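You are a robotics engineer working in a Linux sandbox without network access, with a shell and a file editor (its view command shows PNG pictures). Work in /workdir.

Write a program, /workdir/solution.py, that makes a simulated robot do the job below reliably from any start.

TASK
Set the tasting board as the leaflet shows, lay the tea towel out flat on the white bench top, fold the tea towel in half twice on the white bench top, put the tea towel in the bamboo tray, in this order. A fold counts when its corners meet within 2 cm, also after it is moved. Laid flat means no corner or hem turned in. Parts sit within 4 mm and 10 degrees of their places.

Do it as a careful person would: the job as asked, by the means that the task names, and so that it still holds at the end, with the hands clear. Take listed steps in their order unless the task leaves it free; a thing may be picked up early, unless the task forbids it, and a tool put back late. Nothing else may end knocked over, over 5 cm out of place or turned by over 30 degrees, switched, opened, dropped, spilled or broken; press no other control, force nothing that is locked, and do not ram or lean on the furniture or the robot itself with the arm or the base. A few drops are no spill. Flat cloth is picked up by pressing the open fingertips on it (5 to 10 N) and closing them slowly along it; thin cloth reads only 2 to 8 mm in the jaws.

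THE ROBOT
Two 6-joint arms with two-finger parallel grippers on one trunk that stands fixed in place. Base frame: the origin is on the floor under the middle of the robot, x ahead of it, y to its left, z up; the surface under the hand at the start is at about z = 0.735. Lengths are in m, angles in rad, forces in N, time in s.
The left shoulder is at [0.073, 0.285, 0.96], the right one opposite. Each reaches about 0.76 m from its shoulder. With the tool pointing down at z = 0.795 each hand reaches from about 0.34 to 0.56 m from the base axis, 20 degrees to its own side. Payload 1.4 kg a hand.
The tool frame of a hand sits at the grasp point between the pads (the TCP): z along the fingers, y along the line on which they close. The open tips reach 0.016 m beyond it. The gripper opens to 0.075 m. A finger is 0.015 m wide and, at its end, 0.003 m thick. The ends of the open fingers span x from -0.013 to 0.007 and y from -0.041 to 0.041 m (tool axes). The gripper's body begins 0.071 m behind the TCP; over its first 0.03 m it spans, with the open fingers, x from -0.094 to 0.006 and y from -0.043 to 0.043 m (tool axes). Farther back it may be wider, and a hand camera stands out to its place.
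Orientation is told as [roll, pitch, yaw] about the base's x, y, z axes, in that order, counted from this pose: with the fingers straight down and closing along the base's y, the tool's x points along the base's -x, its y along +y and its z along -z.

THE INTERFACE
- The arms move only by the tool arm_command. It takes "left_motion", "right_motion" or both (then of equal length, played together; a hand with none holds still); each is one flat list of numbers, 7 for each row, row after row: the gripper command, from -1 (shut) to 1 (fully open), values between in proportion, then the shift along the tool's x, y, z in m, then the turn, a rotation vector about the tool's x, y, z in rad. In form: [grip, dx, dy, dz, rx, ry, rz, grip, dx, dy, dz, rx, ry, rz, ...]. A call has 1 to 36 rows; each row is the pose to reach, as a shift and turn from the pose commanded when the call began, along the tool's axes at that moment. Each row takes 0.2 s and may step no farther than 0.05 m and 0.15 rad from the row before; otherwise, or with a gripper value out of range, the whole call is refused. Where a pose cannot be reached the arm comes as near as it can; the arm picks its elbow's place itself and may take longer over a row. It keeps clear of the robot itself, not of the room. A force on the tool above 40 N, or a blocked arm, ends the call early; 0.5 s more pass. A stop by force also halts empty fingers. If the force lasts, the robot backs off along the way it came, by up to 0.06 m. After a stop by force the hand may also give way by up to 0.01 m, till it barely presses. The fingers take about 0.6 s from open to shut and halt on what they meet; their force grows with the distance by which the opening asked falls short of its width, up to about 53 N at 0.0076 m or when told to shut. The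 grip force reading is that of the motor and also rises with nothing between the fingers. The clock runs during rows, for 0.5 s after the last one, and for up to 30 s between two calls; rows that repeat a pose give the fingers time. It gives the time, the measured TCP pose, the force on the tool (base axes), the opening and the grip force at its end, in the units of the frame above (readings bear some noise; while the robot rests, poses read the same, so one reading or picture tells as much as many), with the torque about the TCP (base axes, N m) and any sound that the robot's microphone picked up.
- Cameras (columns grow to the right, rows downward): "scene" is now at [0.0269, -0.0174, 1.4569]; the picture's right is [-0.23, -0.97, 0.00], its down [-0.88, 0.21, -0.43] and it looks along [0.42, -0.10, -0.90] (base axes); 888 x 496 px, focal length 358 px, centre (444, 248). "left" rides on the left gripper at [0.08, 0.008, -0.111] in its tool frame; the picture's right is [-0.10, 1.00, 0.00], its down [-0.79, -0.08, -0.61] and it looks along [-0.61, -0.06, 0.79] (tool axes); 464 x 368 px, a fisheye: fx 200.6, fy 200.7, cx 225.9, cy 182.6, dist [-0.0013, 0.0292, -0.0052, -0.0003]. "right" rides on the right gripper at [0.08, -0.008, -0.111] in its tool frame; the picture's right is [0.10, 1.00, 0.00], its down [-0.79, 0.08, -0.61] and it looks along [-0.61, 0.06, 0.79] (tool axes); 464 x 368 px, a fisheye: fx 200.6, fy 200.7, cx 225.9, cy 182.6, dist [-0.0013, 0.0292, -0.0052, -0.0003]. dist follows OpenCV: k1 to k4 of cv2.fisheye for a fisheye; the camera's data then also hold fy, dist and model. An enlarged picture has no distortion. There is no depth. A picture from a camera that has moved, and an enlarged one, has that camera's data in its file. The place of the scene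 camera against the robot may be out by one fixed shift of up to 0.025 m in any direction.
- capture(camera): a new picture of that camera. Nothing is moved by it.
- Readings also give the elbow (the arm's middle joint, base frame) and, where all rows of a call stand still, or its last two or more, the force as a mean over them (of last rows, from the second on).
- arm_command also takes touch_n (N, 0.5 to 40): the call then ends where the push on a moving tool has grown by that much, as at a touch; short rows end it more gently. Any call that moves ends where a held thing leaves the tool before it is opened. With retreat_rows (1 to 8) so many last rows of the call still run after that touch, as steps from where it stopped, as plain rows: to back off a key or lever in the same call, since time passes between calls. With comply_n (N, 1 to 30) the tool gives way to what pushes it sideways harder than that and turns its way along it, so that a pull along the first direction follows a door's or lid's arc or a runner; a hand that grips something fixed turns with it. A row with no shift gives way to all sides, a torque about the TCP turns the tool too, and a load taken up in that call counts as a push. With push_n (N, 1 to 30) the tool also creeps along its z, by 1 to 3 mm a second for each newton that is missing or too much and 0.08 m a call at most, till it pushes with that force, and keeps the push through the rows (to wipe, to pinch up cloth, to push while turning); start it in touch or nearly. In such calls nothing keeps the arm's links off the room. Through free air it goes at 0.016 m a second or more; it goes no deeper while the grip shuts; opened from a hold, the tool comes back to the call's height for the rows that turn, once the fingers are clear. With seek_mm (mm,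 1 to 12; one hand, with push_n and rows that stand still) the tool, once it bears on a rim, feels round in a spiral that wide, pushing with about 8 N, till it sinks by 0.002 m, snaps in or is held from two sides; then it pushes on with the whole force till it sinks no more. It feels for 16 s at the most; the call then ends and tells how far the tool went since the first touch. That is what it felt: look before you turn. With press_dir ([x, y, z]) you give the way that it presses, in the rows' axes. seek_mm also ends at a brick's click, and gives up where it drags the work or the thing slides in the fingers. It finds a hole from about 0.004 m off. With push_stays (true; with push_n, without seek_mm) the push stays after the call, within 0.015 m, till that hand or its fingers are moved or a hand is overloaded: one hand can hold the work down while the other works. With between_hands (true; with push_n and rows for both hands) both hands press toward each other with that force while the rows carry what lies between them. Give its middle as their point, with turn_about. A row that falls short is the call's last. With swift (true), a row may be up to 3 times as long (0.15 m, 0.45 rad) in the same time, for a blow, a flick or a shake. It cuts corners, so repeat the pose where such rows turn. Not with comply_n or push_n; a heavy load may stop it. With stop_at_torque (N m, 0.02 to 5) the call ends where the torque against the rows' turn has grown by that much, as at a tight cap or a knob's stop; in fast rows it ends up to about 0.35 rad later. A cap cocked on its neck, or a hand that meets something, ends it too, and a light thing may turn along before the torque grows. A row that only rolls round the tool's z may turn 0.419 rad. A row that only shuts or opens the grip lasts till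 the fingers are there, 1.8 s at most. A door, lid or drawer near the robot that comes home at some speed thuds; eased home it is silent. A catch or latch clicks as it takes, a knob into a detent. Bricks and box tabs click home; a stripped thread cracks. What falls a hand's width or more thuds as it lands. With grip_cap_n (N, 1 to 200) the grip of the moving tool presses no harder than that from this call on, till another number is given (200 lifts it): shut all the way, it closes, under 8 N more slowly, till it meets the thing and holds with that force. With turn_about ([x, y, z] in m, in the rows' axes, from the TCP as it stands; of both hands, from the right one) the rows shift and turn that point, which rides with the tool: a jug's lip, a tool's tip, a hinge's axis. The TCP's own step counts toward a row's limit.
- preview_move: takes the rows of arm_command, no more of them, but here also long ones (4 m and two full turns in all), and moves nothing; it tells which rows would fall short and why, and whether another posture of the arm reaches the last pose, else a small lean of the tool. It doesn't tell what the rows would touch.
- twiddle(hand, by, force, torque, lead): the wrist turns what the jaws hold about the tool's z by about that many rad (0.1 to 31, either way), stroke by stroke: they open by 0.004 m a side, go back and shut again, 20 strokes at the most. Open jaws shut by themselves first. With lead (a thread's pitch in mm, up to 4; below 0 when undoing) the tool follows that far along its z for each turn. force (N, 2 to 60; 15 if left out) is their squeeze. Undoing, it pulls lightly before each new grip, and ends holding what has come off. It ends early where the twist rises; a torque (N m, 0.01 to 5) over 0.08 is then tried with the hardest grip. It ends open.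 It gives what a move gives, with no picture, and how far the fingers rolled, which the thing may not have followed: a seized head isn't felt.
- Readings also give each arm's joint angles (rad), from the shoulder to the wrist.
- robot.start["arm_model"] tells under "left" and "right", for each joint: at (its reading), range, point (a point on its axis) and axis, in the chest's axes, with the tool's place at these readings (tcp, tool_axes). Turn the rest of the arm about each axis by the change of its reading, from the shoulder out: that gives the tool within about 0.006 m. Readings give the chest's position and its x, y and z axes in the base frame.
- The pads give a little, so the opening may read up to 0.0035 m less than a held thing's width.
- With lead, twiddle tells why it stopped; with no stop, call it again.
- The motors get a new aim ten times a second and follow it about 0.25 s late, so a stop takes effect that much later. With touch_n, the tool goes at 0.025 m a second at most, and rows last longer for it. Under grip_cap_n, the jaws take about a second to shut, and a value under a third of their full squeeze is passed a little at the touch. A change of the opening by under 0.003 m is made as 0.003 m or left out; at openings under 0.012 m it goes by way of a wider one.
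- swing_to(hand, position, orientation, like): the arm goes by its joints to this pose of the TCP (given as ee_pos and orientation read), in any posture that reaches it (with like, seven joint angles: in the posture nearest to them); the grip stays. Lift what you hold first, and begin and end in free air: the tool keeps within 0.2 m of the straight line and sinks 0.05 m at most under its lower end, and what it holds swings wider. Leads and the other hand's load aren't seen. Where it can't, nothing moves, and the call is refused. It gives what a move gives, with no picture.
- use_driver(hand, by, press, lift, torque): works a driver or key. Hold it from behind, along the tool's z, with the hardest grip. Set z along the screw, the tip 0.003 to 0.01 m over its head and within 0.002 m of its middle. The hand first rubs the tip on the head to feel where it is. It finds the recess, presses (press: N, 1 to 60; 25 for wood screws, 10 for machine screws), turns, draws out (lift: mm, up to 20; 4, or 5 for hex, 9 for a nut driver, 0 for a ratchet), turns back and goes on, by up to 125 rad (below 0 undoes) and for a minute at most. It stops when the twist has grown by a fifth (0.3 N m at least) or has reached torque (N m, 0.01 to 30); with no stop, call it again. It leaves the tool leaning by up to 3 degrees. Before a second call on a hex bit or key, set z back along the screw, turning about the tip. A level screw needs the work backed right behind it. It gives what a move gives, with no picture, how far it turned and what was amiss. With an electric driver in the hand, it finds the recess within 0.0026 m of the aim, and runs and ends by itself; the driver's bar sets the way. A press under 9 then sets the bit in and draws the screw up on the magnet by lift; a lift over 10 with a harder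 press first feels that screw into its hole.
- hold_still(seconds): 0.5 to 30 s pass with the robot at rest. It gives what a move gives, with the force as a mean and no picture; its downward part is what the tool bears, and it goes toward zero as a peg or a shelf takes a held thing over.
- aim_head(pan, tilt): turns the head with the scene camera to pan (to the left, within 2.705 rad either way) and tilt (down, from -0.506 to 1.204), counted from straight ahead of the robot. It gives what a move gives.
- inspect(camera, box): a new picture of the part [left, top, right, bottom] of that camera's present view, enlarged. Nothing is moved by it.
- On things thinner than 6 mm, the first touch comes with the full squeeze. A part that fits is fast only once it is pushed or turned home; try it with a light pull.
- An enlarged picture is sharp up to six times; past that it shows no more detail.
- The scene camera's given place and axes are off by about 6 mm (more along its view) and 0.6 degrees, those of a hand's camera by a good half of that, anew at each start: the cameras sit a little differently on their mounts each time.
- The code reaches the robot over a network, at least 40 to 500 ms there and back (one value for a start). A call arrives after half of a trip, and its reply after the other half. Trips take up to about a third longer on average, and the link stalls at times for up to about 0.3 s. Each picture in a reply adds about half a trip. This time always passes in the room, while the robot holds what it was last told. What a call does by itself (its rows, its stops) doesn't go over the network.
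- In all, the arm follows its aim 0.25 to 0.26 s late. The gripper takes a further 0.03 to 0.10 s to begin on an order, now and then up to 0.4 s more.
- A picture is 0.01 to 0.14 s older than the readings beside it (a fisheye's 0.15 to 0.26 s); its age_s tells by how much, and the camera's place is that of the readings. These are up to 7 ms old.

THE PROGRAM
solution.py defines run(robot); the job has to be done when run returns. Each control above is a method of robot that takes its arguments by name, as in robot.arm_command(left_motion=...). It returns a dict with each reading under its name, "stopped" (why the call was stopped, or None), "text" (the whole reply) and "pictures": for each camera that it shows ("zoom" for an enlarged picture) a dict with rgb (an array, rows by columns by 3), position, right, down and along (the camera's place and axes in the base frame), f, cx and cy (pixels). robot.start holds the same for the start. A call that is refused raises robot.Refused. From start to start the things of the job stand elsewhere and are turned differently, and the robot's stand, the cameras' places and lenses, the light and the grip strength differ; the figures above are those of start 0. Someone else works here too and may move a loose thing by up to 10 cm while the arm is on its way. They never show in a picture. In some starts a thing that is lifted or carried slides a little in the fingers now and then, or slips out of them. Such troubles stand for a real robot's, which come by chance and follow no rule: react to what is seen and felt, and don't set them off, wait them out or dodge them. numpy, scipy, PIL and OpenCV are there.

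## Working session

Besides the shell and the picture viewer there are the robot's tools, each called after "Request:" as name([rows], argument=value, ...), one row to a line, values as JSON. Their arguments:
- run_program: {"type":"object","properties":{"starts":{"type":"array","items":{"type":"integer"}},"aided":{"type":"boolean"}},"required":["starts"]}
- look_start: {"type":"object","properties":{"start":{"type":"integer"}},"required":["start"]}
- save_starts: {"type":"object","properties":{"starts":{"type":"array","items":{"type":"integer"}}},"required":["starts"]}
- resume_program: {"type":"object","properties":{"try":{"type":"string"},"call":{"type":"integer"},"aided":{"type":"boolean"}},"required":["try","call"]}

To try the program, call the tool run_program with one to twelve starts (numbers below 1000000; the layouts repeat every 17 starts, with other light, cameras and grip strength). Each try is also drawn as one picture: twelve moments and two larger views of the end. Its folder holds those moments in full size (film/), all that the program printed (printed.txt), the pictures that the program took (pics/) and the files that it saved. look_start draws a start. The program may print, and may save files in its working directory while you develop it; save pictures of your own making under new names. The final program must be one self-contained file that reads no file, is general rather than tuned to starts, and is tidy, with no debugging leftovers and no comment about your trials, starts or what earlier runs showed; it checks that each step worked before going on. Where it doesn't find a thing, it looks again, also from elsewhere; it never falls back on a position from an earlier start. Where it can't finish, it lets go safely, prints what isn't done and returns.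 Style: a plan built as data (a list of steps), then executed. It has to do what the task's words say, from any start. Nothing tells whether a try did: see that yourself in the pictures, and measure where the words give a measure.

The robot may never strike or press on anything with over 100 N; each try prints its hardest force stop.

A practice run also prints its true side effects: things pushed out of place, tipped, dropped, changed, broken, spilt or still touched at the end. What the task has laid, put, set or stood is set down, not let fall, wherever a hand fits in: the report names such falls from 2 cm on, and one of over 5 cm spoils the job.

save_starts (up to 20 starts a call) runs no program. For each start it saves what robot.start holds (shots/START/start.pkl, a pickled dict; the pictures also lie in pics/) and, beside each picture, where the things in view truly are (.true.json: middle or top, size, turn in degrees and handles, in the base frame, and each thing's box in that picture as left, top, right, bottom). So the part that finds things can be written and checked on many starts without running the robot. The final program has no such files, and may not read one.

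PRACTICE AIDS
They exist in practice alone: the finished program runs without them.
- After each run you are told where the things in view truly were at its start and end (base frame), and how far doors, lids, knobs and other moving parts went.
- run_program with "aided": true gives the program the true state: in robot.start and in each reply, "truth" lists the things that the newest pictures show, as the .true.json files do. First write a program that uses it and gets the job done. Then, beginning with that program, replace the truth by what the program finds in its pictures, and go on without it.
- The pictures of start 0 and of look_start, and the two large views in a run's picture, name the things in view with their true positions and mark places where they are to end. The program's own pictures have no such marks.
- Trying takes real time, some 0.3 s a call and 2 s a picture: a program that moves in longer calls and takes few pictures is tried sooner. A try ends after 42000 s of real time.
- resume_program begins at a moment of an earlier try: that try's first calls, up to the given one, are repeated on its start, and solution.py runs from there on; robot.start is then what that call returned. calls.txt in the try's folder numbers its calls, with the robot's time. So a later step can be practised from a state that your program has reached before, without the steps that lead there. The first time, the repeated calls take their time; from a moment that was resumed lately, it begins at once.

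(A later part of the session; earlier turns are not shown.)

```bash
cd /workdir; ls; wc -l src/*.py
```

```text
data
dev
mont.py
pics
runs
shots
solution.py
src
src_v10
src_v11
src_v12
src_v13
src_v14
src_v2
src_v3
src_v4
src_v5
src_v6
src_v7
src_v8
src_v9
start0
   113 src/a_base.py
   304 src/b_arm.py
   267 src/c_view.py
   106 src/d_space.py
   117 src/d_things.py
   182 src/e_find.py
   242 src/f_world.py
   318 src/g_tea.py
   187 src/h_cloth.py
   408 src/i_hands.py
   375 src/j_towel.py
   264 src/k_folds.py
    86 src/z_plan.py
  2969 total
```

```bash
cd /workdir; cat src/k_folds.py src/z_plan.py
```

```text
# ---------------------------------------------------------------- folding the towel and putting it away

TILT = 0.8  # how far the fingers point back as they lay a crease down
HANG_CLEAR = 0.035  # how far the hems hang over the bench

# How a fold is made: the layers that it starts from; for both ends of its crease, the pinch's opening and its good bite;
# how far inside the outline the pinches are, the opening at which the fingers stop pressing, their force, and how high
# the fingertips end.
Fold = namedtuple("Fold", "layers openings bites inset gathered force end")
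FIRST_FOLD = Fold(1, (0.043, 0.043), ((0.35, 3.6), (0.35, 3.6)), 0.009, 0.0, 7.0, 0.005)
SECOND_FOLD = Fold(2, (0.039, 0.067), ((0.35, 3.1), (1.9, 3.1)), 0.018, 0.012, 10.0, 0.007)

# Where the held towel is to be: the place of the fingertips' middle, its turn since it was taken, and the fingers' tilt.
Stage = namedtuple("Stage", "point turn tilt")


def middle_of(pinches):
    return np.mean([each.nip.spot for each in pinches.values()], 0)


def held_poses(job, room, pinches, stage):
    """By hand, the strain and the pose at a stage."""
    spin, middle, widest = rot(UP * stage.turn), middle_of(pinches), max(each.nip.opening for each in pinches.values())
    points = {hand: stage.point + spin @ at(each.nip.spot - middle, 0) + (widest - each.nip.opening) / 2 * rot(1.7 * stage.tilt) @ UP
              for hand, each in pinches.items()}
    return {hand: holding_at(job, room, hand, points[hand], rot(stage.tilt) @ spin @ each.tool.R) for hand, each in pinches.items()}


def move_held(job, pinches, stages, pace=0.02, turn=0.11):
    room = Room(job.blocks(tray_open=True))
    poses = [held_poses(job, room, pinches, stage) for stage in stages]
    haul(job, {hand: [each[hand][1] for each in poses] for hand in pinches}, pace=pace, turn=turn)


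def laying_stages(fold, goal, way, turn):
    """The stages that trail the doubled towel down, going this way, till the fingertips are at the goal."""
    length, tilt = (TOWEL_SIDE - max(fold.openings)) / 2, TILT * np.cross(UP, way)
    steps = ((0.2, length + HANG_CLEAR, 0.0), (0.1, length + HANG_CLEAR - 0.07, 0.3), (0.062, 0.05, 0.75),
             (0.03, fold.end + 0.012, 1.0), (0.015, fold.end + 0.002, 1.0), (0.0, fold.end, 1.0))
    return [Stage(at(goal - back * way[:2], BENCH_Z + rise), turn, share * tilt) for back, rise, share in steps]


def choose_lay(job, fold, pinches, width, way, turn, goals):
    """The stages for the goal, among these with their costs, that has most room for the towel and suits the arms best."""
    solid, room, best = Room(job.blocks()), Room(job.blocks(tray_open=True)), (np.inf, None)

    def crowding(goal):
        corners = np.array([goal + ahead * way[:2] + side * width / 2 * across(way)
                            for ahead, side in ((0.025, -1), (0.025, 1), (-0.2, 1), (-0.2, -1))])
        border = lifted(border_of(corners), BENCH_Z)
        return 30 * (max(0.035 - solid.distance(border).min(), 0) + max(0.03 + beyond_edge(job.bench, BENCH_HALF, border).max(), 0))

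    for cost, goal in sorted(((cost + crowding(goal), goal) for cost, goal in goals), key=lambda option: option[0]):
        if cost >= best[0]:
            break
        stages = laying_stages(fold, goal, way, turn)
        checks = ((stages[0], 0.3), (stages[-1], 1.0), (stages[-1]._replace(point=stages[-1].point + 0.04 * way), 0.5))
        for stage, weight in checks:
            strains, poses = zip(*held_poses(job, room, pinches, stage).values())
            cost += weight * sum(strains) + 40 * max(0.015 - job.rig.gap(dict(zip(pinches, poses)), HOLDING_BALLS), 0)
        best = min(best, (cost, stages), key=lambda option: option[0])
    dbg("lay plan", best[0], best[1][-1].point, way, turn)
    return best[1]


def fold_by_crease(job, cloth, fold, pinches, stages, way):
    """Lifts the towel by the line of its crease, so that the halves hang together, and trails them down."""
    first, level = stages[0], np.zeros(3)
    start, top = at(middle_of(pinches), BENCH_Z), at(middle_of(pinches), first.point[2])
    pinch(job, cloth, pinches, fold.force, 0.002, fold.layers)
    move_held(job, pinches, [Stage(start + share * (top - start), 0.0, level) for share in (0.3, 0.65, 1.0)])
    dbg("TRUE", "hung", [job.hand_view(hand) and 0 for hand in pinches])
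    move_held(job, pinches, [Stage(top + share * (first.point - top), share * first.turn, level) for share in (0.33, 0.66, 1.0)])
    job.rig.call("hold_still", seconds=1.0)
    dbg("TRUE", "ready")
    move_held(job, pinches, stages[1:], [SWEEP, 0.035, 0.02, 0.012, 0.012], 0.25)
    dbg("TRUE", "laid", [job.rig.pose(h).R[:, 2].round(2).tolist() for h in pinches])
    slip_out(job, pinches, [0.045 * way + 0.006 * UP], 0.01 + 0.002 * fold.layers)
    job.folds = [heading(bearing(earlier) + first.turn) for earlier in job.folds] + [way[:2]]


def crease_nips(fold, ends):
    """By hand, the nips on the line between two points of the outline."""
    line = unit(ends[1] - ends[0])
    hands = ("right", "left") if line[1] > 0 else ("left", "right")
    return {hand: [Nip(end + side * fold.inset * line, across(line), opening, gathered=fold.gathered, bite=bite)]
            for hand, end, side, opening, bite in zip(hands, ends, (1, -1), fold.openings, fold.bites)}


def fold_across(job, cloth, fold, ends):
    """Folds the towel along the line through two points, and lays it down with the crease toward the robot."""
    middle, line = ends.mean(0), unit(ends[1] - ends[0])
    ends = [cloth.edge_toward(middle, side * line) for side in (-1, 1)]
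    pinches, way = checked_pinches(job, crease_nips(fold, ends)), -job.place.R[:, 0]
    if not pinches:
        return False
    dbg("crease pinches", *[(h, p.nip.spot.round(3).tolist(), p.tool.R[:, 2].round(2).tolist(), round(tool_yaw(p.tool), 2), round(p.ease, 2)) for h, p in pinches.items()])
    goals = [(3 * norm(np.subtract(offset, [-0.02, 0])), job.place([*offset, 0])[:2])
             for offset in itertools.product(np.arange(-0.06, 0.03, 0.015), np.arange(-0.04, 0.07, 0.02))]
    turn = wrap(2 * (bearing(way) - bearing(across(line)))) / 2
    fold_by_crease(job, cloth, fold, pinches, choose_lay(job, fold, pinches, TOWEL_SIDE / fold.layers, way, turn, goals), way)
    return True


def fold_once(job):
    cloth = look_at_towel(job)
    square = cloth.square(job.place.yaw)
    if flaws_among(cloth.gaps(square), 0.012):
        raise Undone("the towel doesn't lie flat")
    ends = middles_of(square)[[0, 2]]
    if not fold_across(job, cloth, FIRST_FOLD, ends):
        slide_towel(job, cloth, 1, wrap(job.place.yaw + np.pi / 2 - bearing(ends[1] - ends[0])), job.place.p[:2])
        raise Trouble("the towel had to be moved within reach")


def look_at_folded(job):
    """Checks that the towel lies as the folds should have left it.

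    Gives the towel, its outline's corners, the number of the side that is the last crease, and the way out across that."""
    cloth = look_at_towel(job, 2 * len(job.folds))
    quad = cloth.quad()
    crease = np.argmax(-np.array([across(side) for side in unit(np.roll(quad, -1, 0) - quad)]) @ job.folds[-1])
    job.folds[-1] = -across(unit(quad[crease - 3] - quad[crease]))
    sides = np.roll(sides_of(quad), -crease)
    wanted = TOWEL_SIDE * np.array([1.0, 0.5, 1.0, 0.5] if len(job.folds) == 1 else [0.5] * 4)
    dbg("FOLDED", len(job.folds), sides, sides_of(cloth.box()), cloth.misses(np.roll(quad, -crease, 0)), cloth.area / TOWEL_SIDE ** 2)
    if np.abs(sides - wanted).max() > 0.04 or (np.sort(sides_of(cloth.box())) - np.sort(wanted)).max() > 0.022:
        raise Undone("the corners of the folded towel don't meet")
    return cloth, quad, crease, job.folds[-1]


def press_crease(job):
    """Presses the fingertips on the first crease, which the fold leaves standing up."""
    cloth, quad, crease, out = look_at_folded(job)
    for share in (0.21, 0.79):
        spot = quad[crease] + share * (quad[crease - 3] - quad[crease]) - 0.005 * out
        pinches = easiest_pinch(job, [Nip(spot, across(out), FULL_OPENING)])
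        if pinches:
            press_on(job, cloth, pinches, 9.0, 0.01, 2)
            job.rig.call("hold_still", seconds=1.0)
            lift_off(job, pinches)


def iron_corners(job):
    """Irons the folded towel's loose corners, of which the topmost tend to curl up."""
    cloth, quad, _, _ = look_at_folded(job)
    gaps = cloth.gaps(quad)
    for number in np.argsort(quad @ sum(job.folds))[:3 - len(job.folds)]:
        gap = gaps[number]
        iron(job, cloth, gap._replace(point=gap.point - 0.003 * len(job.folds) * gap.way, cut=0.0), 2 * len(job.folds))


def slide_folded(job, facing, goal):
    """Slides the folded towel till its middle is near a goal and its last crease faces this heading."""
    for tries in range(4):
        cloth, _, _, out = look_at_folded(job)
        turn = wrap(facing - bearing(out))
        if abs(turn) < 0.1 + 0.1 * tries and norm(goal - cloth.middle) < 0.015 + 0.015 * tries:
            return
        slide_towel(job, cloth, 2 * len(job.folds), turn, goal)


def turn_lengthwise(job):
    """Slides the doubled towel to where both hands can take its middle; its more curled end is to come on top."""
    def ease(spot):
        offset, angle = spot
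        middle, line = job.place([*offset, 0])[:2], heading(job.place.yaw + np.pi / 2 + angle)
        ends = middle + np.outer([-1, 1], job.curled_end * TOWEL_SIDE / 4 * line)
        return ease_of(plan_pinches(job, crease_nips(SECOND_FOLD, ends))) - 2 * norm(offset) - 0.3 * abs(angle)

    offset, angle = max(itertools.product(itertools.product((-0.025, 0.0, 0.025), (-0.03, 0.0, 0.03)), (-0.3, 0.0, 0.3)), key=ease)
    dbg("lengthwise", offset, angle, job.curled_end)
    slide_folded(job, job.place.yaw + angle - job.curled_end * np.pi / 2, job.place([*offset, 0])[:2])


def fold_again(job):
    cloth, quad, crease, out = look_at_folded(job)
    ends = middles_of(quad)[[crease, crease - 2]]
    if abs(out @ job.place.R[:2, 0]) > 0.55 or not fold_across(job, cloth, SECOND_FOLD, ends):
        turn_lengthwise(job)
        raise Trouble("the towel had to be moved within reach")


def into_tray(job):
    """The way along one of the tray's sides that leads from the towel's place into it."""
    ways = heading(job.tray.yaw + np.arange(4) * np.pi / 2)
    return ways[np.argmax(ways @ (job.tray.p - job.place.p)[:2])]


def turn_to_tray(job):
    """Slides the folded towel in front of the tray, with its last crease toward it."""
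    way = into_tray(job)
    slide_folded(job, bearing(way), job.tray.p[:2] - (TRAY_HALF[0] + 0.12 + TOWEL_SIDE / 4) * way)


def scoop(job, cloth, pinches, out):
    """Slides the lower finger of a tilted hand in under the folded towel's crease, and shuts the other one on it."""
    rig, opening = job.rig, 0.03
    (hand, each), = pinches.items()
    start = Stage(at(each.nip.spot + 0.045 * out[:2], BENCH_Z + 0.001), 0.0, TILT * np.cross(UP, out))
    shut = held_poses(job, Room(job.blocks(tray_open=True)), pinches, start)[hand][1]
    wide = shut.shifted(upper_side(shut) * opening / 2)
    job.come_to({hand: wide.shifted(0.04 * UP)}, opening)
    for height in (0.02, 0.008):
        sight_cloth(job, hand, cloth, each.nip.spot, [0.007, 0.007, 0.003])
        rig.settle(hand, wide.shifted(height * UP))
    rig.settle(hand, wide.shifted(-0.004 * UP), sink=True, press=4.0)
    dbg("TRUE", "down", (rig.pose(hand).p - wide.p) * 1e3, rig.state[hand + "_contact_force"])
    rig.offset[hand] = rig.offset[hand] + (wide.p[2] - rig.pose(hand).p[2]) * UP
    for forward in (0.0, 0.02, 0.045):
        push_on(rig, {hand: [wide.shifted(0.003 * UP - forward * out)]}, pace=0.006)
        dbg("TRUE", "round", (rig.pose(hand).p - wide.p) * 1e3, rig.state[hand + "_contact_force"])
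    dbg("view", job.hand_view(hand) and 0)
    shut_on_crease(job, hand, opening)


def shut_on_crease(job, hand, opening):
    """Rocks a tilted hand till its upper finger pins all layers, and shuts the lower one toward it along the bench."""
    rig, now = job.rig, job.rig.pose(hand)
    lower = -upper_side(now)
    out, tilt, rise = unit(lower[:2]), math.asin(-lower[2]), 2.5 * LAYER
    pin = at((tips_of(now) + opening / 2 * lower)[:2] - opening * out, BENCH_Z + 3.3 * LAYER)

    def pinning(width):
        dip = math.asin(rise / (width + 0.003))
        return tips_at(pin + at(width / 2 * out, -rise / 2), rot(at((dip - tilt) * across(out), 0)) @ now.R)

    push_on(rig, {hand: [pinning(opening).shifted(0.001 * UP)]}, turn=0.06, then_press=7.0)
    dbg("TRUE", "pinned", rig.state[hand + "_contact_force"], job.hand_view(hand) and 0)
    push_on(rig, {hand: [pinning(width) for width in np.linspace(opening, 0.014, 5)[1:]]}, opening=0.014, turn=0.04, press=7.0)
    dbg("TRUE", "wad", rig.state[hand + "_contact_force"], job.hand_view(hand) and 0)
    push_on(rig, {hand: [pinning(0.008)]}, opening=0.0, turn=0.05)
    rig.grip([hand], 0.0, rows=2, grip_cap_n=200)
    dbg("TRUE", "shut", job.hand_view(hand) and 0)
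    if rig.width(hand) < 1.5 * LAYER:
        raise Trouble("the fingers didn't get round the folded towel")


def put_in_tray(job):
    """Takes the folded towel by its last crease and draws it low over the rim into the tray."""
    cloth, quad, crease, out = look_at_folded(job)
    way, out, edge = at(into_tray(job), 0), at(out, 0), middles_of(quad)[crease]
    pinches = plan_pinches(job, {"left": [Nip(edge - 0.028 * out[:2], out[:2], 0.03)]}) if way @ out > 0.8 else None
    if not pinches:
        turn_to_tray(job)
        raise Trouble("the towel had to be moved within reach")
    scoop(job, cloth, pinches, out)
    now, turn, tilt = tips_of(job.rig.pose("left")), wrap(bearing(way) - bearing(out)), TILT * np.cross(UP, way)
    aside = (now[:2] - cloth.box().mean(0)) @ across(out)
    goal = at(job.tray.p[:2] + (TOWEL_SIDE / 4 - 0.028) * way[:2] + aside * across(way), TRAY_FLOOR_Z + 0.008)
    rim = at(goal - 0.165 * way, BENCH_Z + 0.048)
    move_held(job, pinches, [Stage(now + (rim - now) * [0.4, 0.4, 0.7], turn / 2, rot(-UP * turn / 2) @ tilt),
                             Stage(rim, turn, tilt), Stage(rim + 0.11 * way, turn, tilt),
                             Stage(goal - 0.02 * way + 0.018 * UP, turn, 0.8 * tilt), Stage(goal, turn, 0.6 * tilt)], 0.012)
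    dbg("TRUE", "laid")
    slip_out(job, pinches, [0.016 * way + 0.008 * UP, 0.032 * way + 0.04 * UP], 0.028)


def check_tray(job):
    cloth, _, _, out = look_at_folded(job)
    dbg("TRAY", job.tray.inverse()(lifted(cloth.box(), 0))[:, :2].round(3).tolist())
    if beyond_edge(job.tray, TRAY_HALF, lifted(cloth.line, BENCH_Z)).max() > -0.005:
        slide_towel(job, cloth, 8, wrap(4 * (job.tray.yaw - bearing(out))) / 4, job.tray.p[:2])
        raise Trouble("the towel had to be moved off the tray's rim")
# ---------------------------------------------------------------- the plan

def get_ready(job):
    with contextlib.suppress(Trouble, AttributeError):
        job.rig.call("aim_head", pan=0.0, tilt=1.05)
    job.survey()


def finish(job):
    job.park()


def let_go_safely(job):
    """Sets down what the hands hold and lifts them clear."""
    rig = job.rig
    shut = [hand for hand in SIDES if hand not in job.held and rig.opening[hand] < 0.001]
    if job.place and shut:
        put_cloth_down(job, shut)
    for hand in SIDES:
        if hand in job.held and rig.width(hand) > job.held[hand].kind.width - 0.008:
            kind, held = job.held[hand]
            now = rig.pose(hand) @ held
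            spots = [p for p in free_spots(job, kind) if rig.slack(hand, tool_for(job, hand, Pose(p, now.R))) > 0.3]
            stand_on_bench(job, hand, upright(min(spots, key=lambda p: norm(p - now.p), default=at(now.p, BENCH_Z)), now.yaw))
        job.held.pop(hand, None)
        if rig.pose(hand).p[2] < 0.885:
            rig.grip([hand], min(max(rig.width(hand) + 0.01, rig.opening[hand]), FULL_OPENING))
            rig.move({hand: job.rising(hand)})


# A step is tried so many times. Where it finds the work before it undone, the plan goes back to the step named by redo.
Step = namedtuple("Step", "name action arguments tries redo", defaults=((), 3, None))
SPREAD = "lay the towel out flat"
SET_BOARD = [Step(f"put the {seat.name} in its place", place_part, (seat,), 8) for seat in SEATS]
PLAN = [
    Step("look the bench over", get_ready),
    *SET_BOARD,
    Step(SPREAD, spread, tries=40),
    Step("fold the towel in half", fold_once, redo=SPREAD),
    Step("press the crease flat", press_crease, redo=SPREAD),
    Step("iron the corners", iron_corners, redo=SPREAD),
    Step("turn the towel lengthwise", turn_lengthwise, redo=SPREAD),
    Step("fold the towel in half again", fold_again, redo=SPREAD),
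    Step("iron the top corner", iron_corners, redo=SPREAD),
    Step("turn the towel to the tray", turn_to_tray, redo=SPREAD),
    Step("put the towel in the tray", put_in_tray, tries=4, redo=SPREAD),
    Step("check the towel in the tray", check_tray, redo=SPREAD),
    Step("check the board", check_board),
    *SET_BOARD,
    Step("take the hands clear", finish),
]
FRESH_STARTS = 6
MISHAPS = (Trouble, LookupError, ValueError, cv2.error)  # a picture that shows too little can leave nothing to reckon with


def carry_out(job, step):
    for _ in range(step.tries):
        try:
            step.action(job, *step.arguments)
            return True
        except MISHAPS as trouble:
            dbg("BUG" if not isinstance(trouble, Trouble) else "", "" if isinstance(trouble, Trouble) else _tb.format_exc())
            print(f"{step.name}: {trouble}")
            for _ in range(3):
                with contextlib.suppress(*MISHAPS):
                    let_go_safely(job)
                    break
            if isinstance(trouble, Undone):
                break
    return False


def run(robot):
    job, names = Job(robot), [step.name for step in PLAN]
    number, fresh_starts = 0, FRESH_STARTS
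    while number < len(PLAN):
        step = PLAN[number]
        dbg("STEP", step.name)
        if carry_out(job, step):
            number += 1
        elif step.redo and fresh_starts:
            number, fresh_starts = names.index(step.redo), fresh_starts - 1
        else:
            print("Not done:", "; ".join(names[number:]))
            return
    print("Done.")
```

```bash
cd /workdir; cat src/a_base.py src/b_arm.py
```

```text
"""Sets the tasting board, then spreads, folds and puts away the tea towel."""
import contextlib
import itertools
import math
import re
from collections import namedtuple

import cv2
import numpy as np
from scipy import ndimage
from scipy.optimize import minimize
from scipy.spatial.transform import Rotation

# ---------------------------------------------------------------- geometry

UP = np.array([0.0, 0.0, 1.0])
TOOL_DOWN = np.diag([-1.0, 1.0, -1.0])
BENCH_Z = 0.735


class Trouble(Exception):
    """A step can't go on as it is."""


class Undone(Trouble):
    """What the steps before should have left is not there."""


class Pose(namedtuple("Pose", "p R")):
    """A place and axes; a @ b chains two poses, a(points) maps points."""

    def __matmul__(self, other):
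        return Pose(self.p + self.R @ other.p, self.R @ other.R)

    def __call__(self, points):
        return np.asarray(points, float) @ self.R.T + self.p

    def inverse(self):
        return Pose(-self.R.T @ self.p, self.R.T)

    def shifted(self, by):
        return Pose(self.p + by, self.R)

    def at_height(self, z):
        return Pose(at(self.p, z), self.R)

    def toward(self, other, share):
        return Pose(self.p + share * (other.p - self.p), self.R @ rot(share * rotvec(self.R.T @ other.R)))

    @property
    def yaw(self):
        return bearing(self.R[:, 0])


def norm(v):
    return np.linalg.norm(v, axis=-1)


def unit(v):
    v = np.asarray(v, float)
    return v / np.maximum(norm(v), 1e-12)[..., None]


def at(xy, z):
    return np.array([xy[0], xy[1], z], float)


def lifted(xy, z):
    xy = np.asarray(xy, float)[..., :2]
    return np.concatenate([xy, np.broadcast_to(z, xy.shape[:-1])[..., None]], -1)


def rot(v):
    return cv2.Rodrigues(np.asarray(v, float))[0]


def rotvec(R):
    return Rotation.from_matrix(R).as_rotvec()


def turn_between(a, b):
    """The smallest rotation that takes direction a to direction b."""
    axis = np.cross(a, b)
    return rot(unit(axis) * math.atan2(norm(axis), a @ b))


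def wrap(angle):
    return (angle + np.pi) % (2 * np.pi) - np.pi


def heading(angle):
    return np.stack([np.cos(angle), np.sin(angle)], -1)


def bearing(v):
    return math.atan2(v[1], v[0])


def across(v):
    return np.array([-v[1], v[0]])


def upright(p, yaw=0.0):
    return Pose(np.asarray(p, float), rot(UP * yaw))


def tool_axes(yaw, lean=0.0, roll=0.0):
    """Fingers down, then leaning forward toward the heading yaw."""
    return rot(UP * yaw) @ rot([0, -lean, 0]) @ rot([roll, 0, 0]) @ TOOL_DOWN


def floats(values):
    return [float(v) for v in values]
# ---------------------------------------------------------------- the arms

SIDES = {"left": 1.0, "right": -1.0}
OTHER = {"left": "right", "right": "left"}
JOINT_LOW = np.array([-2.583, -1.536, 0.035, -1.536, 0.035, -2.059])
JOINT_HIGH = np.array([3.019, 2.059, 3.054, 1.536, 3.107, 2.059])
JOINT_STIFFNESS = np.array([80.0, 80.0, 80.0, 10.0, 10.0, 10.0])
JOINT_DRAG = np.array([0.004, 0.013, 0.011, 0.007, 0.006, 0.006])  # how far friction holds a joint back
UPPER_ARM, FOREARM, FOREARM_BEND = 0.264, math.hypot(0.06, 0.245), math.atan2(0.06, 0.245)
FULL_OPENING, TIP = 0.075, 0.016
FALLS_SHORT = re.compile(r"(left|right) hand out of reach.*?row (\d+).*?short by ([\d.]+) m(?: and ([\d.]+) rad)?")
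# Balls (x, y, z, radius) in the tool's axes that the robot keeps off its own body.
HULL = np.array([[0.083, 0, -0.135, 0.019], [-0.011, 0.039, -0.045, 0.03], [-0.011, -0.039, -0.045, 0.03],
                 [-0.07, 0.017, -0.079, 0.05], [-0.07, -0.017, -0.079, 0.05], [-0.044, 0, -0.168, 0.059]])


def shoulder(hand):
    return np.array([0.06, 0.3 * SIDES[hand], 0.96])


def joints_for(hand, pose):
    """The elbow-up joint angles for a pose of the tool; out of reach, those of the stretched arm."""
    side, x, z = SIDES[hand], pose.R[:, 0], pose.R[:, 2]
    wrist = pose.p - 0.1664 * z - 0.044 * x - shoulder(hand)
    swing = bearing(wrist)
    c, s = math.cos(swing), math.sin(swing)
    pitch = math.atan2(z[0] * c + z[1] * s, z[2]) % (2 * math.pi)
    out = wrist[0] * c + wrist[1] * s - 0.074 * math.sin(pitch) - 0.02
    up = wrist[2] - 0.074 * math.cos(pitch)
    cosine = (out * out + up * up - UPPER_ARM ** 2 - FOREARM ** 2) / (2 * UPPER_ARM * FOREARM)
    bend = math.acos(min(max(cosine, -1), 1))
    lift = math.atan2(out, up) - math.atan2(FOREARM * math.sin(bend), UPPER_ARM + FOREARM * math.cos(bend))
    elbow = bend + FOREARM_BEND
    axis = np.array([c * math.cos(pitch), s * math.cos(pitch), -math.sin(pitch)])
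    return np.array([-side * swing, lift, elbow, wrap(pitch - lift - elbow),
                     math.acos(min(max(side * (z[0] * s - z[1] * c), -1), 1)),
                     side * math.atan2(axis @ pose.R[:, 1], axis @ x)])


def slack(hand, pose):
    """How easily an arm takes a pose: 0 at the end of its reach or of a joint's range, 1 and more with ease."""
    q = joints_for(hand, pose)
    spare = (UPPER_ARM + FOREARM) * (1 - math.cos((q[2] - FOREARM_BEND) / 2))
    return min((q - JOINT_LOW).min() / 0.2, (JOINT_HIGH - q).min() / 0.2, (spare - 0.004) / 0.03)


def body_gap(hand, pose):
    """How far a hand is from where the robot would stop it short of its base or the arm's mount."""
    points = pose(HULL[:, :3])
    outside = np.abs(points - [0, 0, 0.5]) - [0.16, 0.43, 0.372]
    base = norm(np.maximum(outside, 0)) + np.minimum(outside.max(-1), 0)
    mount = np.hypot(norm((points - shoulder(hand))[:, :2]), np.maximum(points[:, 2] - 1.0, 0)) - 0.059
    return (np.minimum(base, mount) - HULL[:, 3]).min()


def arm_at(hand, q):
    """The tool's pose, the joints' places and the joints' axes at these angles."""
    s = SIDES[hand]
    points = np.array([[0.06, 0.3 * s, 0.92], [0.08, 0.3 * s, 0.96], [0.08, 0.3 * s, 1.224], [0.02, 0.3 * s, 1.469],
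                       [0.02, 0.3 * s, 1.543], [0.02, 0.3 * s, 1.543], [0.064, 0.1336 * s, 1.543]])
    axes = np.array([[0, 0, -s], [0, 1, 0], [0, 1, 0], [0, 1, 0], [-s, 0, 0], [0, 1, 0]])
    R = np.array([[1, 0, 0], [0, 0, -s], [0, s, 0]])
    for j in range(6):
        turn = rot(axes[j] * q[j])
        points[j + 1:] = (points[j + 1:] - points[j]) @ turn.T + points[j]
        axes[j + 1:] = axes[j + 1:] @ turn.T
        R = turn @ R
    return Pose(points[6], R), points[:6], axes


def wrist_axes(hand, pose):
    """The directions about which the wrist's three joints turn the tool."""
    z = pose.R[:, 2]
    pitch = at(across(heading(bearing(pose([-0.044, 0, -0.1664]) - shoulder(hand)))), 0)
    return np.array([pitch, unit(np.cross(pitch, z)), z])


def wind_up(hand, q, force):
    """The joints' extra lead that makes the tool press with this force."""
    tool, points, axes = arm_at(hand, q)
    return np.cross(axes, tool.p - points) @ force / JOINT_STIFFNESS


def rows_between(a, b, pace, turn):
    return max(1, math.ceil(norm(b.p - a.p) / pace), math.ceil(norm(rotvec(a.R.T @ b.R)) / turn))


class Stopped(Trouble):
    """The robot ended a move early."""


class Rig:
    """The robot, with moves that make up for the friction in its soft joints and for its readings' errors.

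    Poses are as the scene camera has the room; readings and aims are as the robot has them."""

    def __init__(self, robot):
        self.robot = robot
        self.state = dict(robot.start)
        self.aim = {hand: self.reading(hand) for hand in SIDES}
        self.opening = {hand: self.width(hand) for hand in SIDES}
        self.drag = {hand: np.zeros(6) for hand in SIDES}
        self.offset = {hand: np.zeros(3) for hand in SIDES}
        self.twist = {hand: np.zeros(3) for hand in SIDES}
        self.friction = {hand: JOINT_DRAG for hand in SIDES}
        self.unsure = set()  # the hands whose aims the robot may have changed
        self.camera_shift = {camera: np.zeros(3) for camera in ("scene", *SIDES)}

    def call(self, tool, **arguments):
        try:
            reply = getattr(self.robot, tool)(**arguments)
        except self.robot.Refused as refusal:
            raise Trouble(f"{tool} was refused: {refusal}") from None
        self.state.update(reply)
        return reply

    def reading(self, hand):
        turn = Rotation.from_euler("xyz", self.state[hand + "_orientation"]).as_matrix()
        return Pose(np.array(self.state[hand + "_ee_pos"], float), turn @ TOOL_DOWN)

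    def wrist_error(self, hand, reading):
        return rot(self.twist[hand] @ wrist_axes(hand, reading))

    def pose(self, hand):
        reading = self.reading(hand)
        return Pose(reading.p + self.offset[hand], self.wrist_error(hand, reading) @ reading.R)

    def as_read(self, hand, pose):
        reading = pose
        for _ in range(2):
            reading = Pose(pose.p - self.offset[hand], self.wrist_error(hand, reading).T @ pose.R)
        return reading

    def slack(self, hand, pose):
        pose = self.as_read(hand, pose)
        return min(slack(hand, pose), (body_gap(hand, pose) - 0.012) / 0.015)

    def gap(self, poses, balls):
        """The room that the arms leave each other in these poses, truly and as the robot has them."""
        return min(arms_gap(poses, balls), arms_gap({hand: self.as_read(hand, poses[hand]) for hand in SIDES}, balls))

    def can_go(self, routes):
        """Whether the robot would take the hands through these poses together."""
        legs, motions = max(map(len, routes.values())), {}
        for hand, way in routes.items():
            poses = [way[min(leg, len(way) - 1)] for leg in np.unique(np.linspace(0, legs - 1, 36).round().astype(int))]
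            turn, rows = np.zeros(3), []
            for step in (self.aim[hand].inverse() @ self.as_read(hand, pose) for pose in poses):
                short = rotvec(step.R)
                turn = min(short, short - 2 * np.pi * unit(short), key=lambda each: norm(each - turn))
                rows += [0.0, *step.p, *turn]
            motions[hand + "_motion"] = floats(rows)
        try:
            text = self.robot.preview_move(**motions)["text"]
            dbg("PREVIEW", text[:300] if "fall short" in text else "ok")
            return "fall short" not in text
        except self.robot.Refused:
            return True

    def width(self, hand):
        return self.state[hand + "_gripper_width"]

    def elbow_up(self, hand):
        """Whether the arm stands in the posture that the moves here reckon with."""
        angles = np.delete(self.state[hand + "_joint angles"], 2)
        return np.abs(angles - joints_for(hand, self.reading(hand))).max() < 0.15

    def lead(self, hand):
        return joints_for(hand, self.aim[hand]) - joints_for(hand, self.reading(hand))

    def view(self, camera, picture, white=None):
        view = View(picture, white, self.camera_shift[camera])
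        if camera in SIDES:
            view.pose = self.pose(camera) @ self.reading(camera).inverse() @ view.pose
        return view

    def look(self, camera):
        if camera in SIDES:
            self.call("hold_still", seconds=0.5)
        return self.view(camera, self.call("capture", camera=camera)["pictures"][camera])

    def zoom(self, camera, view, points):
        reply = self.call("inspect", camera=camera, box=view.box_round(points))
        return self.view(camera, reply["pictures"]["zoom"], view.white)

    def shift_camera(self, camera, views, by):
        """Corrects a camera's given place, for these views and from now on."""
        self.camera_shift[camera] = self.camera_shift[camera] + views[0].pose.R.T @ by
        for view in views:
            view.pose = view.pose.shifted(by)

    def register(self, hand, views, seen, known):
        """Corrects a hand's pose and its camera's views so that a thing seen by it is where it is known to be."""
        change = known @ seen.inverse()
        tool, reading = change @ self.pose(hand), self.reading(hand)
        self.offset[hand] = tool.p - reading.p
        self.twist[hand] = np.linalg.solve(wrist_axes(hand, reading).T, rotvec(tool.R @ reading.R.T))
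        for view in views:
            view.pose = change @ view.pose

    def swing(self, hand, pose):
        pose = self.as_read(hand, pose)
        angles = Rotation.from_matrix(pose.R @ TOOL_DOWN).as_euler("xyz")
        like = np.insert(joints_for(hand, pose), 2, 0.0)
        reply = self.call("swing_to", hand=hand, position=floats(pose.p), orientation=floats(angles), like=floats(like))
        self.aim[hand] = self.reading(hand) if reply["stopped"] else pose
        self.drag[hand] = np.clip(self.lead(hand), -JOINT_DRAG, JOINT_DRAG)
        if reply["stopped"]:
            raise Stopped(reply["stopped"])
        self.unsure.discard(hand)

    def play(self, rows, **options):
        """Sends rows of (aim, opening) to one hand or both; goes on past a row that the robot misses by a little."""
        shortfalls = 0
        while any(rows.values()):
            motions = {}
            for hand in rows:
                steps = [(self.aim[hand].inverse() @ aim, opening) for aim, opening in rows[hand][:36]]
                motions[hand + "_motion"] = floats(
                    v for step, opening in steps
                    for v in (np.clip(2 * opening / FULL_OPENING - 1, -1, 1), *step.p, *rotvec(step.R)))
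            reply = self.call("arm_command", **motions, **options)
            short = {hand: (int(row), float(by), float(angle or 0)) for hand, row, by, angle in FALLS_SHORT.findall(reply["text"])}
            count, shortfalls = min([len(steps)] + [row for row, _, _ in short.values()]), shortfalls + bool(short)
            failure = reply["stopped"] or next((f"the {hand} hand's way is out of reach" for hand, (_, by, angle) in short.items()
                                                if by > 0.012 or angle > 0.12 or shortfalls > 8), None)
            for hand in rows:
                before = rows[hand][count - 2][0] if count > 1 else self.aim[hand]
                aim, self.opening[hand] = rows[hand][count - 1]
                if hand in short:
                    aim = aim.toward(before, min(short[hand][1] / max(norm(aim.p - before.p), 1e-4), 1.0))
                self.aim[hand] = self.reading(hand) if failure else aim
            if failure or short:
                self.unsure.update(rows)
            if failure:
                raise Stopped(failure)
            rows = self.spaced({hand: each[count:] for hand, each in rows.items()}, options.get("swift", False))

    def move(self, routes, opening=None, pace=0.03, turn=0.11, press=0.0, then_press=0.0):
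        """Takes hands from where they are through poses; they may press down all the way, or at its end.

        The pace, in m a row, may be given for each leg."""
        legs = range(max(map(len, routes.values())))
        paces = np.broadcast_to(pace, len(legs))
        routes = {hand: [self.reading(hand)] + [self.as_read(hand, way[min(leg, len(way) - 1)]) for leg in legs]
                  for hand, way in routes.items()}
        counts = [max(rows_between(*way[leg:leg + 2], paces[leg], turn) for way in routes.values()) for leg in legs]
        rows = {}
        for hand, way in routes.items():
            poses = [way[leg].toward(way[leg + 1], (k + 1) / counts[leg]) for leg in legs for k in range(counts[leg])]
            q, drag, aims = joints_for(hand, way[0]), self.drag[hand], []
            for pose in poses:
                last, q = q, joints_for(hand, pose)
                drag = np.clip(drag + 8 * (q - last), -JOINT_DRAG, JOINT_DRAG)
                aims.append(self.ahead(hand, pose, drag + wind_up(hand, q, -press * UP) if press else drag))
            if then_press:
                aims.append(self.ahead(hand, poses[-1], drag + wind_up(hand, q, -then_press * UP)))
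            self.drag[hand] = drag
            goal = self.opening[hand] if opening is None else opening
            rows[hand] = list(zip(aims, np.linspace(self.opening[hand], goal, len(aims) + 1)[1:]))
        swift = bool(paces.max() > 0.05)
        self.play(self.spaced(rows, swift), **({"swift": True} if swift else {}))

    @staticmethod
    def ahead(hand, pose, lead):
        """The aim that lies ahead of a pose by these joint angles."""
        q = joints_for(hand, pose)
        return arm_at(hand, q + lead)[0] @ (arm_at(hand, q)[0].inverse() @ pose)

    def spaced(self, rows, swift=False):
        """The rows, with more put in where a step would be too long."""
        result, last = {hand: [] for hand in rows}, {hand: self.aim[hand] for hand in rows}
        longest = np.array([0.049, 0.148]) * (3 if swift else 1)
        for row in zip(*rows.values()):
            count = max(rows_between(last[hand], aim, *longest) for hand, (aim, _) in zip(rows, row))
            for hand, (aim, opening) in zip(rows, row):
                result[hand] += [(last[hand].toward(aim, (k + 1) / count), opening) for k in range(count)]
                last[hand] = aim
        return result

    def settle(self, hand, pose, sink=False, press=0.0):
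        """Backs a hand off and brings it down onto a pose close by; with sink, it only goes on down, and may press.

        Each joint turns the same way every time, so that its friction and play repeat."""
        pose = self.as_read(hand, pose)
        rise = joints_for(hand, pose.shifted(0.007 * UP)) - joints_for(hand, pose)
        way = np.where(rise < -1e-5, -1.0, 1.0)
        lead, back = -way * self.friction[hand], rise + 0.006 * way
        if sink:
            aims = [self.ahead(hand, self.reading(hand).toward(pose, share), lead) for share in (0.25, 0.5, 0.75, 1)]
            if press:
                aims.append(self.ahead(hand, pose, lead + wind_up(hand, joints_for(hand, pose), -press * UP)))
        else:
            leads = [back + 1.5 * way * JOINT_DRAG] * 2 + [lead + share * back for share in (1, 0.6, 0.3, 0)]
            aims = [self.ahead(hand, pose, each) for each in leads]
        self.play(self.spaced({hand: [(aim, self.opening[hand]) for aim in aims]}))
        self.drag[hand] = -way * JOINT_DRAG
        if not sink:
            felt = np.clip(-way * self.lead(hand), -0.03, 0.045)
            self.friction[hand] = 0.35 * self.friction[hand] + 0.65 * felt

    def grip(self, hands, opening, rows=1, **options):
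        self.play({hand: [(self.aim[hand], w) for w in np.linspace(self.opening[hand], opening, rows + 1)[1:]]
                   for hand in hands}, **options)
```

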